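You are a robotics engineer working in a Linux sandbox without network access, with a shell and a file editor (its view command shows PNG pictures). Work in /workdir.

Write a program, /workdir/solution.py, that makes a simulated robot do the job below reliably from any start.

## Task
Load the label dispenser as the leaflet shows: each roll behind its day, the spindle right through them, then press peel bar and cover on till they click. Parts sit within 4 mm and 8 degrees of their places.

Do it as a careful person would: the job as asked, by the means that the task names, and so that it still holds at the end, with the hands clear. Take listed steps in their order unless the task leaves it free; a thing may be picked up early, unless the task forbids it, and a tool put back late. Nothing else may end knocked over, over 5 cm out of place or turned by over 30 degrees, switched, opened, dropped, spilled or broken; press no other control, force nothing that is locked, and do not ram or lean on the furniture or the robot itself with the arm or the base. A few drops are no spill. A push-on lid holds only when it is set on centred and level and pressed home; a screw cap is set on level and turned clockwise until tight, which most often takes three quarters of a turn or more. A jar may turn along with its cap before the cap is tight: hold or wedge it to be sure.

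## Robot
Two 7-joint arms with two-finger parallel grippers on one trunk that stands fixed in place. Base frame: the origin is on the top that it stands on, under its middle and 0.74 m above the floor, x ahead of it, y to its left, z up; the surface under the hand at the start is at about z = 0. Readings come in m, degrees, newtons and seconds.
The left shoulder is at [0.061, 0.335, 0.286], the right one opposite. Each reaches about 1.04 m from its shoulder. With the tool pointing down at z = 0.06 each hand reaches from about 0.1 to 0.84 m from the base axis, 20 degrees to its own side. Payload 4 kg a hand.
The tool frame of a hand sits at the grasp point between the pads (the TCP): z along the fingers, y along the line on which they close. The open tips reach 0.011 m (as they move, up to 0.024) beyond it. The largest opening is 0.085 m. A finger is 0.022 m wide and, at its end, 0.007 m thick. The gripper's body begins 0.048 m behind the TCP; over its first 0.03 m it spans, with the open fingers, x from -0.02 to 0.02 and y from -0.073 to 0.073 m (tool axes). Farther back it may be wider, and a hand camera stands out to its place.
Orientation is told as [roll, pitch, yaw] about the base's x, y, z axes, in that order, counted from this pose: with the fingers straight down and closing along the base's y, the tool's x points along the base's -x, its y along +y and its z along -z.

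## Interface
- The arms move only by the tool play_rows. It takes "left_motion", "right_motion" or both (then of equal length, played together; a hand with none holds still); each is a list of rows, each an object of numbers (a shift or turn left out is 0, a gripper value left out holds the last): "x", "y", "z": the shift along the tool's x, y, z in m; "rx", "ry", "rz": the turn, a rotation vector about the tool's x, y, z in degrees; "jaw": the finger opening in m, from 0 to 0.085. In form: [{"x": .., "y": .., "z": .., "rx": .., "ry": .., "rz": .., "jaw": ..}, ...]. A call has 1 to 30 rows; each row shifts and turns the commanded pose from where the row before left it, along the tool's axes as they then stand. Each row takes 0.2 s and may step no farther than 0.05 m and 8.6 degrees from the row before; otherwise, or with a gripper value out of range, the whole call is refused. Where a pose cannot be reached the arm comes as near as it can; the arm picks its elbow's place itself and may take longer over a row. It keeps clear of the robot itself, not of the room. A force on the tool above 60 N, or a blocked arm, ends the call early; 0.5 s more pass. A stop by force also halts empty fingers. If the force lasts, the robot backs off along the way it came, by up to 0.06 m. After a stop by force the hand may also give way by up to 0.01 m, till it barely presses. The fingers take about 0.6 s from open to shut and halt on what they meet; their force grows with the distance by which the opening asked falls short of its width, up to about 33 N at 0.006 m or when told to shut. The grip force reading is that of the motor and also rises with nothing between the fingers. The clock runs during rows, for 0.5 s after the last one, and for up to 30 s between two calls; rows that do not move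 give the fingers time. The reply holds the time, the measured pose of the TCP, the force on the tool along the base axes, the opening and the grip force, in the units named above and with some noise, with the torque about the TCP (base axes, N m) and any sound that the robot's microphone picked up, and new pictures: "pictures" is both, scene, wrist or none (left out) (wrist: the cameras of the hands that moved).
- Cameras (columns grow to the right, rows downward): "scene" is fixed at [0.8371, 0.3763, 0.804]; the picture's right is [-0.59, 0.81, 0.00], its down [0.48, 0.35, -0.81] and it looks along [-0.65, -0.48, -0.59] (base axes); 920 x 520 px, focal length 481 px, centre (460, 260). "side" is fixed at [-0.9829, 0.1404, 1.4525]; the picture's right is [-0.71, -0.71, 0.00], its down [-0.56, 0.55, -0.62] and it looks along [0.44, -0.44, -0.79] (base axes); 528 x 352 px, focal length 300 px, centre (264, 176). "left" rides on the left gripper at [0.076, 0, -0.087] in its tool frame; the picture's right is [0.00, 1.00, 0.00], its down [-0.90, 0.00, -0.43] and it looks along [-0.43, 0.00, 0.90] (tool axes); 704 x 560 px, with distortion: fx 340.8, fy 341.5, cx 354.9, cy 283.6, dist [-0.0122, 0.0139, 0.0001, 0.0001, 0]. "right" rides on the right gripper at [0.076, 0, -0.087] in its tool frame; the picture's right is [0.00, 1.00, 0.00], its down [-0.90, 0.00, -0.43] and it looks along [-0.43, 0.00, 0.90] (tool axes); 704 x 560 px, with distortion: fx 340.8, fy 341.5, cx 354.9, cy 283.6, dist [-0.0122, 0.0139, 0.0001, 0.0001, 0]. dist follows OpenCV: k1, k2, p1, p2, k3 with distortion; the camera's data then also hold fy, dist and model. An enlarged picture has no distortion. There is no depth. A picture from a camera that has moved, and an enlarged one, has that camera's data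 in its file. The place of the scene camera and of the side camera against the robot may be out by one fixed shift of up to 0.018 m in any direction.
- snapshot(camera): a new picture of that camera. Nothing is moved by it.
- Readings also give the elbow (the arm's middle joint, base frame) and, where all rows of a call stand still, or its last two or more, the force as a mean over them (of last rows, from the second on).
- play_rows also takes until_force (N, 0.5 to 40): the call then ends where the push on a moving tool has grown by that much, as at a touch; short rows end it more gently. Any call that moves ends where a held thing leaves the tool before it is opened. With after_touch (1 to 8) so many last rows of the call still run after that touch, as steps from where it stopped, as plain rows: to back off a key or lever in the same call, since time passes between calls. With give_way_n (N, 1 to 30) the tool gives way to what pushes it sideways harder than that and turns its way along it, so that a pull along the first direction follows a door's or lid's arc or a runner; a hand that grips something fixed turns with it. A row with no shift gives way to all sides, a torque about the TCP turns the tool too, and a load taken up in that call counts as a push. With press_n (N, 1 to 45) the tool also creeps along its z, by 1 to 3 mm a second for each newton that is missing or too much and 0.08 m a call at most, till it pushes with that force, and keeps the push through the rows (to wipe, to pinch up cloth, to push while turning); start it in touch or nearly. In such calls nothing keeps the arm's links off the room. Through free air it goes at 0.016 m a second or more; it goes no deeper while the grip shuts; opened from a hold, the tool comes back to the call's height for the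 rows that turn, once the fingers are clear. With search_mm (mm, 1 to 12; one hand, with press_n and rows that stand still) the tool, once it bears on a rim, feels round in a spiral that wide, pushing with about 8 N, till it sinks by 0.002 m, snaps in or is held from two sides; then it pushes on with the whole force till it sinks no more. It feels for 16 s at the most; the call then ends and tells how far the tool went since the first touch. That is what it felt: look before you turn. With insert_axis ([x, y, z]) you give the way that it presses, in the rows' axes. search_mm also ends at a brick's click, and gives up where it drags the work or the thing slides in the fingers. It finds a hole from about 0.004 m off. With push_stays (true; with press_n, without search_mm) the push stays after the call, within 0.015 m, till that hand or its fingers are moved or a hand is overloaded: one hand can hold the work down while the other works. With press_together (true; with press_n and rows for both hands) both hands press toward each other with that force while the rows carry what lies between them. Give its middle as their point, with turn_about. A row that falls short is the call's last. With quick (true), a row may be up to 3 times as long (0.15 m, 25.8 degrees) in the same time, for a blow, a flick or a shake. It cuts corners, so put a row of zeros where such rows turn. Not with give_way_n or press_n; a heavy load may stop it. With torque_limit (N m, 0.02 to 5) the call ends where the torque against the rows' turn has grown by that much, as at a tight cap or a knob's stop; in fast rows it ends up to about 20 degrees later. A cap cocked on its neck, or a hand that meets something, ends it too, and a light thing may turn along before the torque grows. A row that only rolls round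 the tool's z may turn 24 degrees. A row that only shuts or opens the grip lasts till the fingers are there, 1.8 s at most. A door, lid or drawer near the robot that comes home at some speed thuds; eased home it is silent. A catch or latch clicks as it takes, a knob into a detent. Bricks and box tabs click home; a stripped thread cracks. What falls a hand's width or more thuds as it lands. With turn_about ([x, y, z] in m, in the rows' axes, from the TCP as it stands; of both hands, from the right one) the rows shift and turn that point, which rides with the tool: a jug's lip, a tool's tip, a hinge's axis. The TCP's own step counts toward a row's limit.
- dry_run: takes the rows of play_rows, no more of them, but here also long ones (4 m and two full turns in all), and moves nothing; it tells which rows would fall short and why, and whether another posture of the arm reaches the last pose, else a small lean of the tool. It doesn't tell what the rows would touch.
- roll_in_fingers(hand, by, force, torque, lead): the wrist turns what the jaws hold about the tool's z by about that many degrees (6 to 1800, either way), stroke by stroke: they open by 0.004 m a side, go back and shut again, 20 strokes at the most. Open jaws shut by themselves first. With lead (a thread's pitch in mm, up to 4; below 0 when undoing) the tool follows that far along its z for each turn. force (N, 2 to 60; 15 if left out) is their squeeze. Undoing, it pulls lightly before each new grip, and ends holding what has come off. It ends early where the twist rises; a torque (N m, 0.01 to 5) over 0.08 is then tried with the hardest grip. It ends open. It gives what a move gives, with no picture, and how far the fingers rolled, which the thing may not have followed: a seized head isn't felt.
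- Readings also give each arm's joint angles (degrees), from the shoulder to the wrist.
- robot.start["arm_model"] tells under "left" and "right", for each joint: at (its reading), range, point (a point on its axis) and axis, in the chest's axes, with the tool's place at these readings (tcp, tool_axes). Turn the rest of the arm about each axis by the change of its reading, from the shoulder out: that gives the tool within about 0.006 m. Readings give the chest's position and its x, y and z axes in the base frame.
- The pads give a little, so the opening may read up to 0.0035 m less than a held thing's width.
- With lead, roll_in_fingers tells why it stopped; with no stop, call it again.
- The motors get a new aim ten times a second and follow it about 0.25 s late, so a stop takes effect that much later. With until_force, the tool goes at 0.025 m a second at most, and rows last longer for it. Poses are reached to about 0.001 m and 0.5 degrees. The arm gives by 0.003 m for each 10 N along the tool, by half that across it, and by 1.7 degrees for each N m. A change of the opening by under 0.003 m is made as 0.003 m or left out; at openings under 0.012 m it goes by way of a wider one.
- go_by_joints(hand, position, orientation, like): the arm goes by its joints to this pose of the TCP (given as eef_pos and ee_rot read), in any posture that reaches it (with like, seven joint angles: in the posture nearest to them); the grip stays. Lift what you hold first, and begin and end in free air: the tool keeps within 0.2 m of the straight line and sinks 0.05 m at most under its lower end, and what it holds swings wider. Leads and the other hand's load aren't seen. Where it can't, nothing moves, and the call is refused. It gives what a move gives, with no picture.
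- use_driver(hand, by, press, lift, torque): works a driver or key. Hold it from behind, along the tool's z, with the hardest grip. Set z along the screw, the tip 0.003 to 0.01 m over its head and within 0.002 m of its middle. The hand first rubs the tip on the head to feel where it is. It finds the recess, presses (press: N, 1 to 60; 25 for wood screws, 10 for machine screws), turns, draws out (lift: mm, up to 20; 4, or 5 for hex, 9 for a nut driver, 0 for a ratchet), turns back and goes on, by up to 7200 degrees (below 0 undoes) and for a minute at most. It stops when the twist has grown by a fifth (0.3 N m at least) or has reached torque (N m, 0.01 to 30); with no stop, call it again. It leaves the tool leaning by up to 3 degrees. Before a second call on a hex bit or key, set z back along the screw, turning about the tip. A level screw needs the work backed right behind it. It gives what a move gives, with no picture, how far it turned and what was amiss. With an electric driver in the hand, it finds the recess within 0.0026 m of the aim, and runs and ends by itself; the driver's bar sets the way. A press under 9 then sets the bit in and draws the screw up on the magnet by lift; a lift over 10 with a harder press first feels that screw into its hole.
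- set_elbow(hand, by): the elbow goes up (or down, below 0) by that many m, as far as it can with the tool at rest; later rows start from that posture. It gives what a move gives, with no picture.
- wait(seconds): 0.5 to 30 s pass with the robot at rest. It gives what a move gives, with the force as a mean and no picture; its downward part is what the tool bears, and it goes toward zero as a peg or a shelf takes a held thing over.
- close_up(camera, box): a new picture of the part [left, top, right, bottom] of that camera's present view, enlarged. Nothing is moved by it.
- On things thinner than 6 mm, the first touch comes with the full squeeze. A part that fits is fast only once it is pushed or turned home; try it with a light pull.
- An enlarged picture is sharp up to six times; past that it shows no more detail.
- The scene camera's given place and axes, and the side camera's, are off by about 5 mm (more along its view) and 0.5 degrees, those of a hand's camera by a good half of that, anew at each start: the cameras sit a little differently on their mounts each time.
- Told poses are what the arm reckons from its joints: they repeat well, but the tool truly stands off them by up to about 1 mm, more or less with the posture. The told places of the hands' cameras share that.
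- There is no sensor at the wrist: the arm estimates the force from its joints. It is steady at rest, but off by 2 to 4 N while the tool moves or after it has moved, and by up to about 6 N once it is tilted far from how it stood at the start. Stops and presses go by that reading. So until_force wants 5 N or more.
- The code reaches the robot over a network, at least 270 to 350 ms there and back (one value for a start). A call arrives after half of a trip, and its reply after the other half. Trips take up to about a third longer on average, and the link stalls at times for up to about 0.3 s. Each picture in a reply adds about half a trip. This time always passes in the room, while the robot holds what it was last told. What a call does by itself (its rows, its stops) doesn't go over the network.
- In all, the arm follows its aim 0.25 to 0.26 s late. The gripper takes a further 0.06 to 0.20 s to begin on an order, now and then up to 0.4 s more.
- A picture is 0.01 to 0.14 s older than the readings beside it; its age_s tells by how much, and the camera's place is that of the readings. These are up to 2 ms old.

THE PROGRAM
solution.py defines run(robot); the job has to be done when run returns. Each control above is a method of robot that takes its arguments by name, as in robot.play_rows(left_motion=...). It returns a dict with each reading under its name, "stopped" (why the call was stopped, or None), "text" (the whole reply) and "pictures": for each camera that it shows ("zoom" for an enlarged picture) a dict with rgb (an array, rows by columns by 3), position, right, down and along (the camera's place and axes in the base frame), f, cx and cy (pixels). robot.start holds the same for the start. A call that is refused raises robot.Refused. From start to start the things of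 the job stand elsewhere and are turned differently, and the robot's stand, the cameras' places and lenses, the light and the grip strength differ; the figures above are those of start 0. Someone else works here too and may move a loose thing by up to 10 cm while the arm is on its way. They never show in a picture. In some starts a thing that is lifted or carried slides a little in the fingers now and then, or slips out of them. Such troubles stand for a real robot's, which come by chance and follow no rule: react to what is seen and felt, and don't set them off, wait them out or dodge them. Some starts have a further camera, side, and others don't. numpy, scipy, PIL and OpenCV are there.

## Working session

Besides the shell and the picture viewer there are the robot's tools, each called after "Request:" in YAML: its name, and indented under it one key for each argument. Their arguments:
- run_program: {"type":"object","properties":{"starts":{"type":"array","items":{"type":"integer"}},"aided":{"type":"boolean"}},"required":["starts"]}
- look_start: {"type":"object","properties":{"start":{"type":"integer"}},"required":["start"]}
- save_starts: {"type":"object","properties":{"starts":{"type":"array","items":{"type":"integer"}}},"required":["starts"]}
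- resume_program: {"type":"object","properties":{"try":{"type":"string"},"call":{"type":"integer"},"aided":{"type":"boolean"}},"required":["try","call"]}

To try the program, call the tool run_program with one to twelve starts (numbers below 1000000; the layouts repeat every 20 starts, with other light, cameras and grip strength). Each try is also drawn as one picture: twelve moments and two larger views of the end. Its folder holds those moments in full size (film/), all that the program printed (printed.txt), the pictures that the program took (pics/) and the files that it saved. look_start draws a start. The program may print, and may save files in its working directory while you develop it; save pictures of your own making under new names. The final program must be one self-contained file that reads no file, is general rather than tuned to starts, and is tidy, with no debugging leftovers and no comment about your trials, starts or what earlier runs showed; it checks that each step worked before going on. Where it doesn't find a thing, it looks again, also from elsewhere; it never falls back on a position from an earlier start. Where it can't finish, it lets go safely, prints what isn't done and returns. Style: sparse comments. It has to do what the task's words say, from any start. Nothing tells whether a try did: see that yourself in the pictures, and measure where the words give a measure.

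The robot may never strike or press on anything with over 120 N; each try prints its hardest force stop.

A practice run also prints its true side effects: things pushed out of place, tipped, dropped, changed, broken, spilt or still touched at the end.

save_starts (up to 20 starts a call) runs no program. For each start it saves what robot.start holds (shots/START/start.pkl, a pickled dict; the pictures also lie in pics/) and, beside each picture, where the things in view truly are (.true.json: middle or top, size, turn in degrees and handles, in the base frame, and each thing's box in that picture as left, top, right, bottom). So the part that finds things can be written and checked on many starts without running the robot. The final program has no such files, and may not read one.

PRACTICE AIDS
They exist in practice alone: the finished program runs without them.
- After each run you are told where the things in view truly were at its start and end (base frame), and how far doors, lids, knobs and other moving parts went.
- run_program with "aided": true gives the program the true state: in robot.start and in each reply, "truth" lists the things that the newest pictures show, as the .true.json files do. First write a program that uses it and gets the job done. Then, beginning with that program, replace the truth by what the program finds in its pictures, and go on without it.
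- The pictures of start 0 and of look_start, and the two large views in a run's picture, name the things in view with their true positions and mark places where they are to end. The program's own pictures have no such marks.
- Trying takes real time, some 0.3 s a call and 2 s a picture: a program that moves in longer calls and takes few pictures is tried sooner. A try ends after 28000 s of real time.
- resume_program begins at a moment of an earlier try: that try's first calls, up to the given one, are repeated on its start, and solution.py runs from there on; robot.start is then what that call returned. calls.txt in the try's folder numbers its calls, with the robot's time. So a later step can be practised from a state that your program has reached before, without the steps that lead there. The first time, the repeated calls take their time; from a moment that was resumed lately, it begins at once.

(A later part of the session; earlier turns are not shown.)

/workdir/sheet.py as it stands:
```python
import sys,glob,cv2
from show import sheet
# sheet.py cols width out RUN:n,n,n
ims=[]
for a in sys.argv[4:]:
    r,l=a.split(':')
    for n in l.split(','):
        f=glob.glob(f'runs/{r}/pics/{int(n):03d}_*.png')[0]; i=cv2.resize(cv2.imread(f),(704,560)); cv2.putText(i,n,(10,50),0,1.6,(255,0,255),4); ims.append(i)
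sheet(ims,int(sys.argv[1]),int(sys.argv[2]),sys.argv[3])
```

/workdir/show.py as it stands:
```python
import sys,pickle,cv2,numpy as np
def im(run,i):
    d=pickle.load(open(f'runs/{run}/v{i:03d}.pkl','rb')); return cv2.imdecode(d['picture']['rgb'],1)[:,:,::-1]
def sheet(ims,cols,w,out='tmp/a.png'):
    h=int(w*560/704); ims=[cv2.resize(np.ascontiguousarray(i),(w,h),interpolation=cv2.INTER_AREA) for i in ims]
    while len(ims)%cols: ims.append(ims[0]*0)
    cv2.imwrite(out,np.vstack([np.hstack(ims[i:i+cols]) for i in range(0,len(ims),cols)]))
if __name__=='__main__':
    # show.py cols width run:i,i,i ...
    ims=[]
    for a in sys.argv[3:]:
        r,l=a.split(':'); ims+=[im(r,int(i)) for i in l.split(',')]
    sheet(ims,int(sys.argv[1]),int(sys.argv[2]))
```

View /workdir/tmp/a.png

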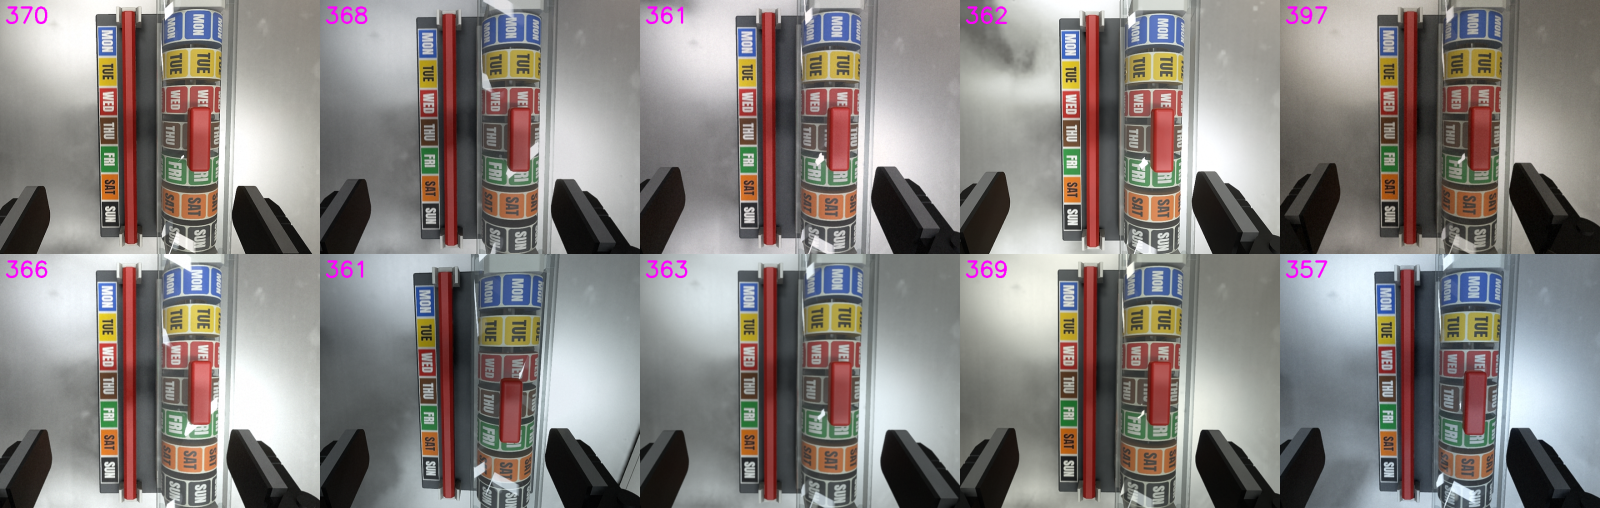

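View /workdir/tmp/b.png

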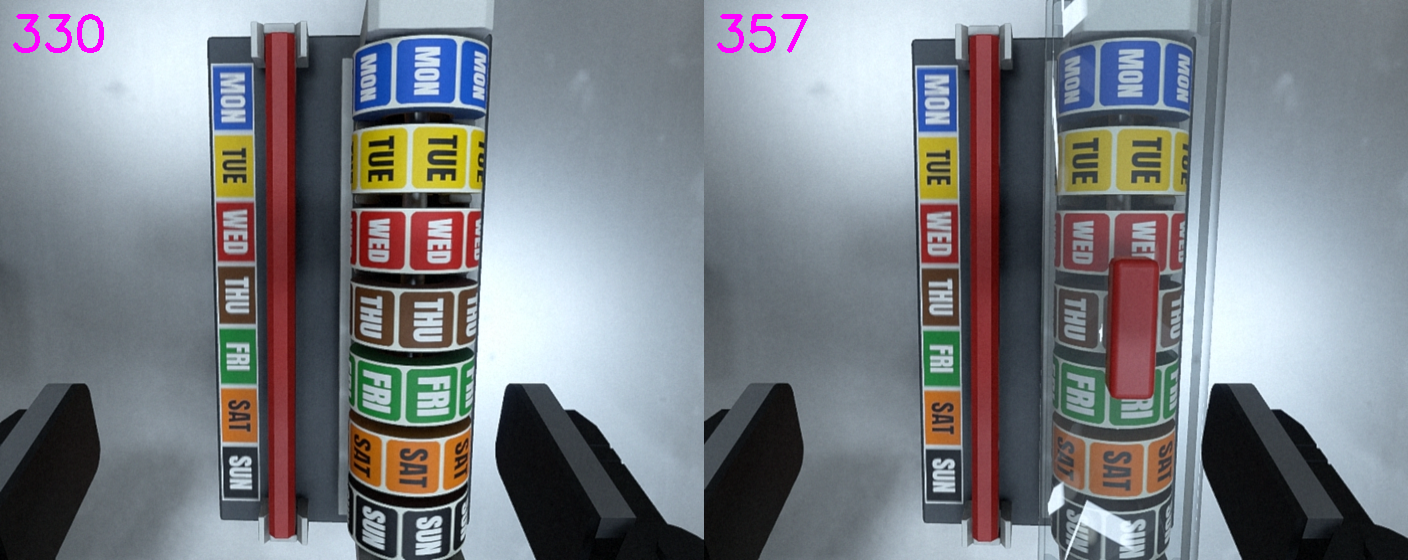

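```bash
cd /workdir && python3 sheet.py 4 380 tmp/a.png 059_start214:312,324,326,353,355,369,372,374; cmp solution.py runs/059_start219/solution.py && echo same; cp solution.py tmp/final_v8.py; grep -n "open(\|truth\|pickle\|log(\|TODO" solution.py; grep -n "#" solution.py | cut -c1-150; grep -n "print(" solution.py; for s in 210 211 212 213 214 215 216 217 218 219; do echo $s $(cat runs/059_start$s/printed.txt); done
```

```text
same
18:# ---------------------------------------------------------------- poses (4 x 4)
104:# ---------------------------------------------------------------- pictures
106:# Hue, saturation, brightness and chroma ranges of each colour.
324:# ---------------------------------------------------------------- the things
326:# The dispenser's frame: on the top of its base plate, x from Monday to Sunday, y away from the day strip.
419:    bumps = ()  # where the tool stood when it met something on its way to the part
575:# ---------------------------------------------------------------- fitting the things to pictures
645:    if isinstance(part, Cover) and found[1] > 0:  # it may lie canted on something
766:# ---------------------------------------------------------------- the arms
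768:WRIST = 0.3095                  # from the wrist's centre to the grasp point
770:REACH = 0.715                   # from the shoulder to the wrist's centre
797:        self.held = self.holds = self.origin = None  # the thing, its pose in the tool's frame, where to put it down
990:# ---------------------------------------------------------------- the job
992:CARRY = 0.07        # a carried part's lowest point
993:RUN_UP = 0.255      # the spindle's way from before the Sunday wall to its place
994:# Stretches of that way, as the distance left and the step: slow into the two walls.
998:LEAFLET_FOOT = 0.44  # beyond this, what looks like a part may be print
1024:    # ---- finding
1141:    # ---- the dispenser's place
1187:    # ---- taking and letting go
1324:    # ---- setting parts in
1380:        if part not in self.rolls:  # lengthwise over the dispenser
1578:    # ---- the whole
1588:                print(f"{what}: {trouble}")
1635:        print("Not done:", ", ".join(part.name for part in job.parts if not part.done))
1640:            print(f"clearing the hands: {trouble}")
210
211
212
213
214 peel bar: it slipped out of the fingers cover: it slipped out of the fingers
215
216
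217
218
219
```

View /workdir/tmp/a.png

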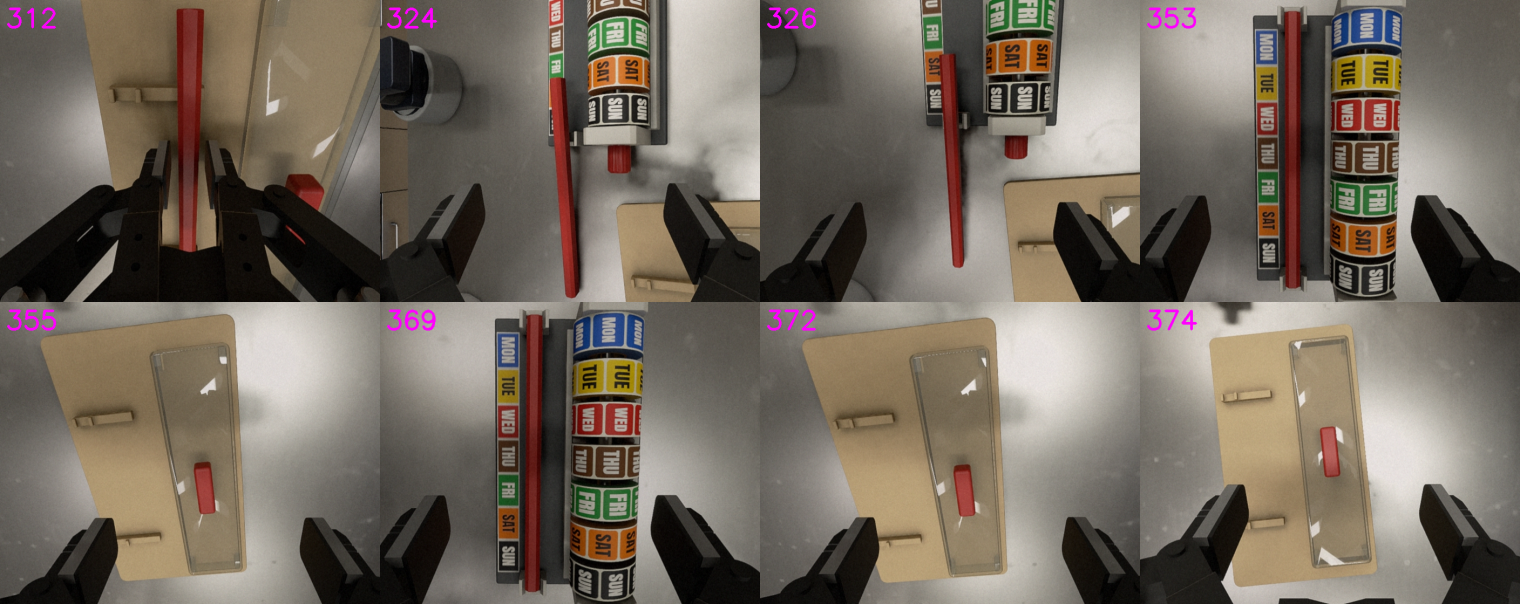

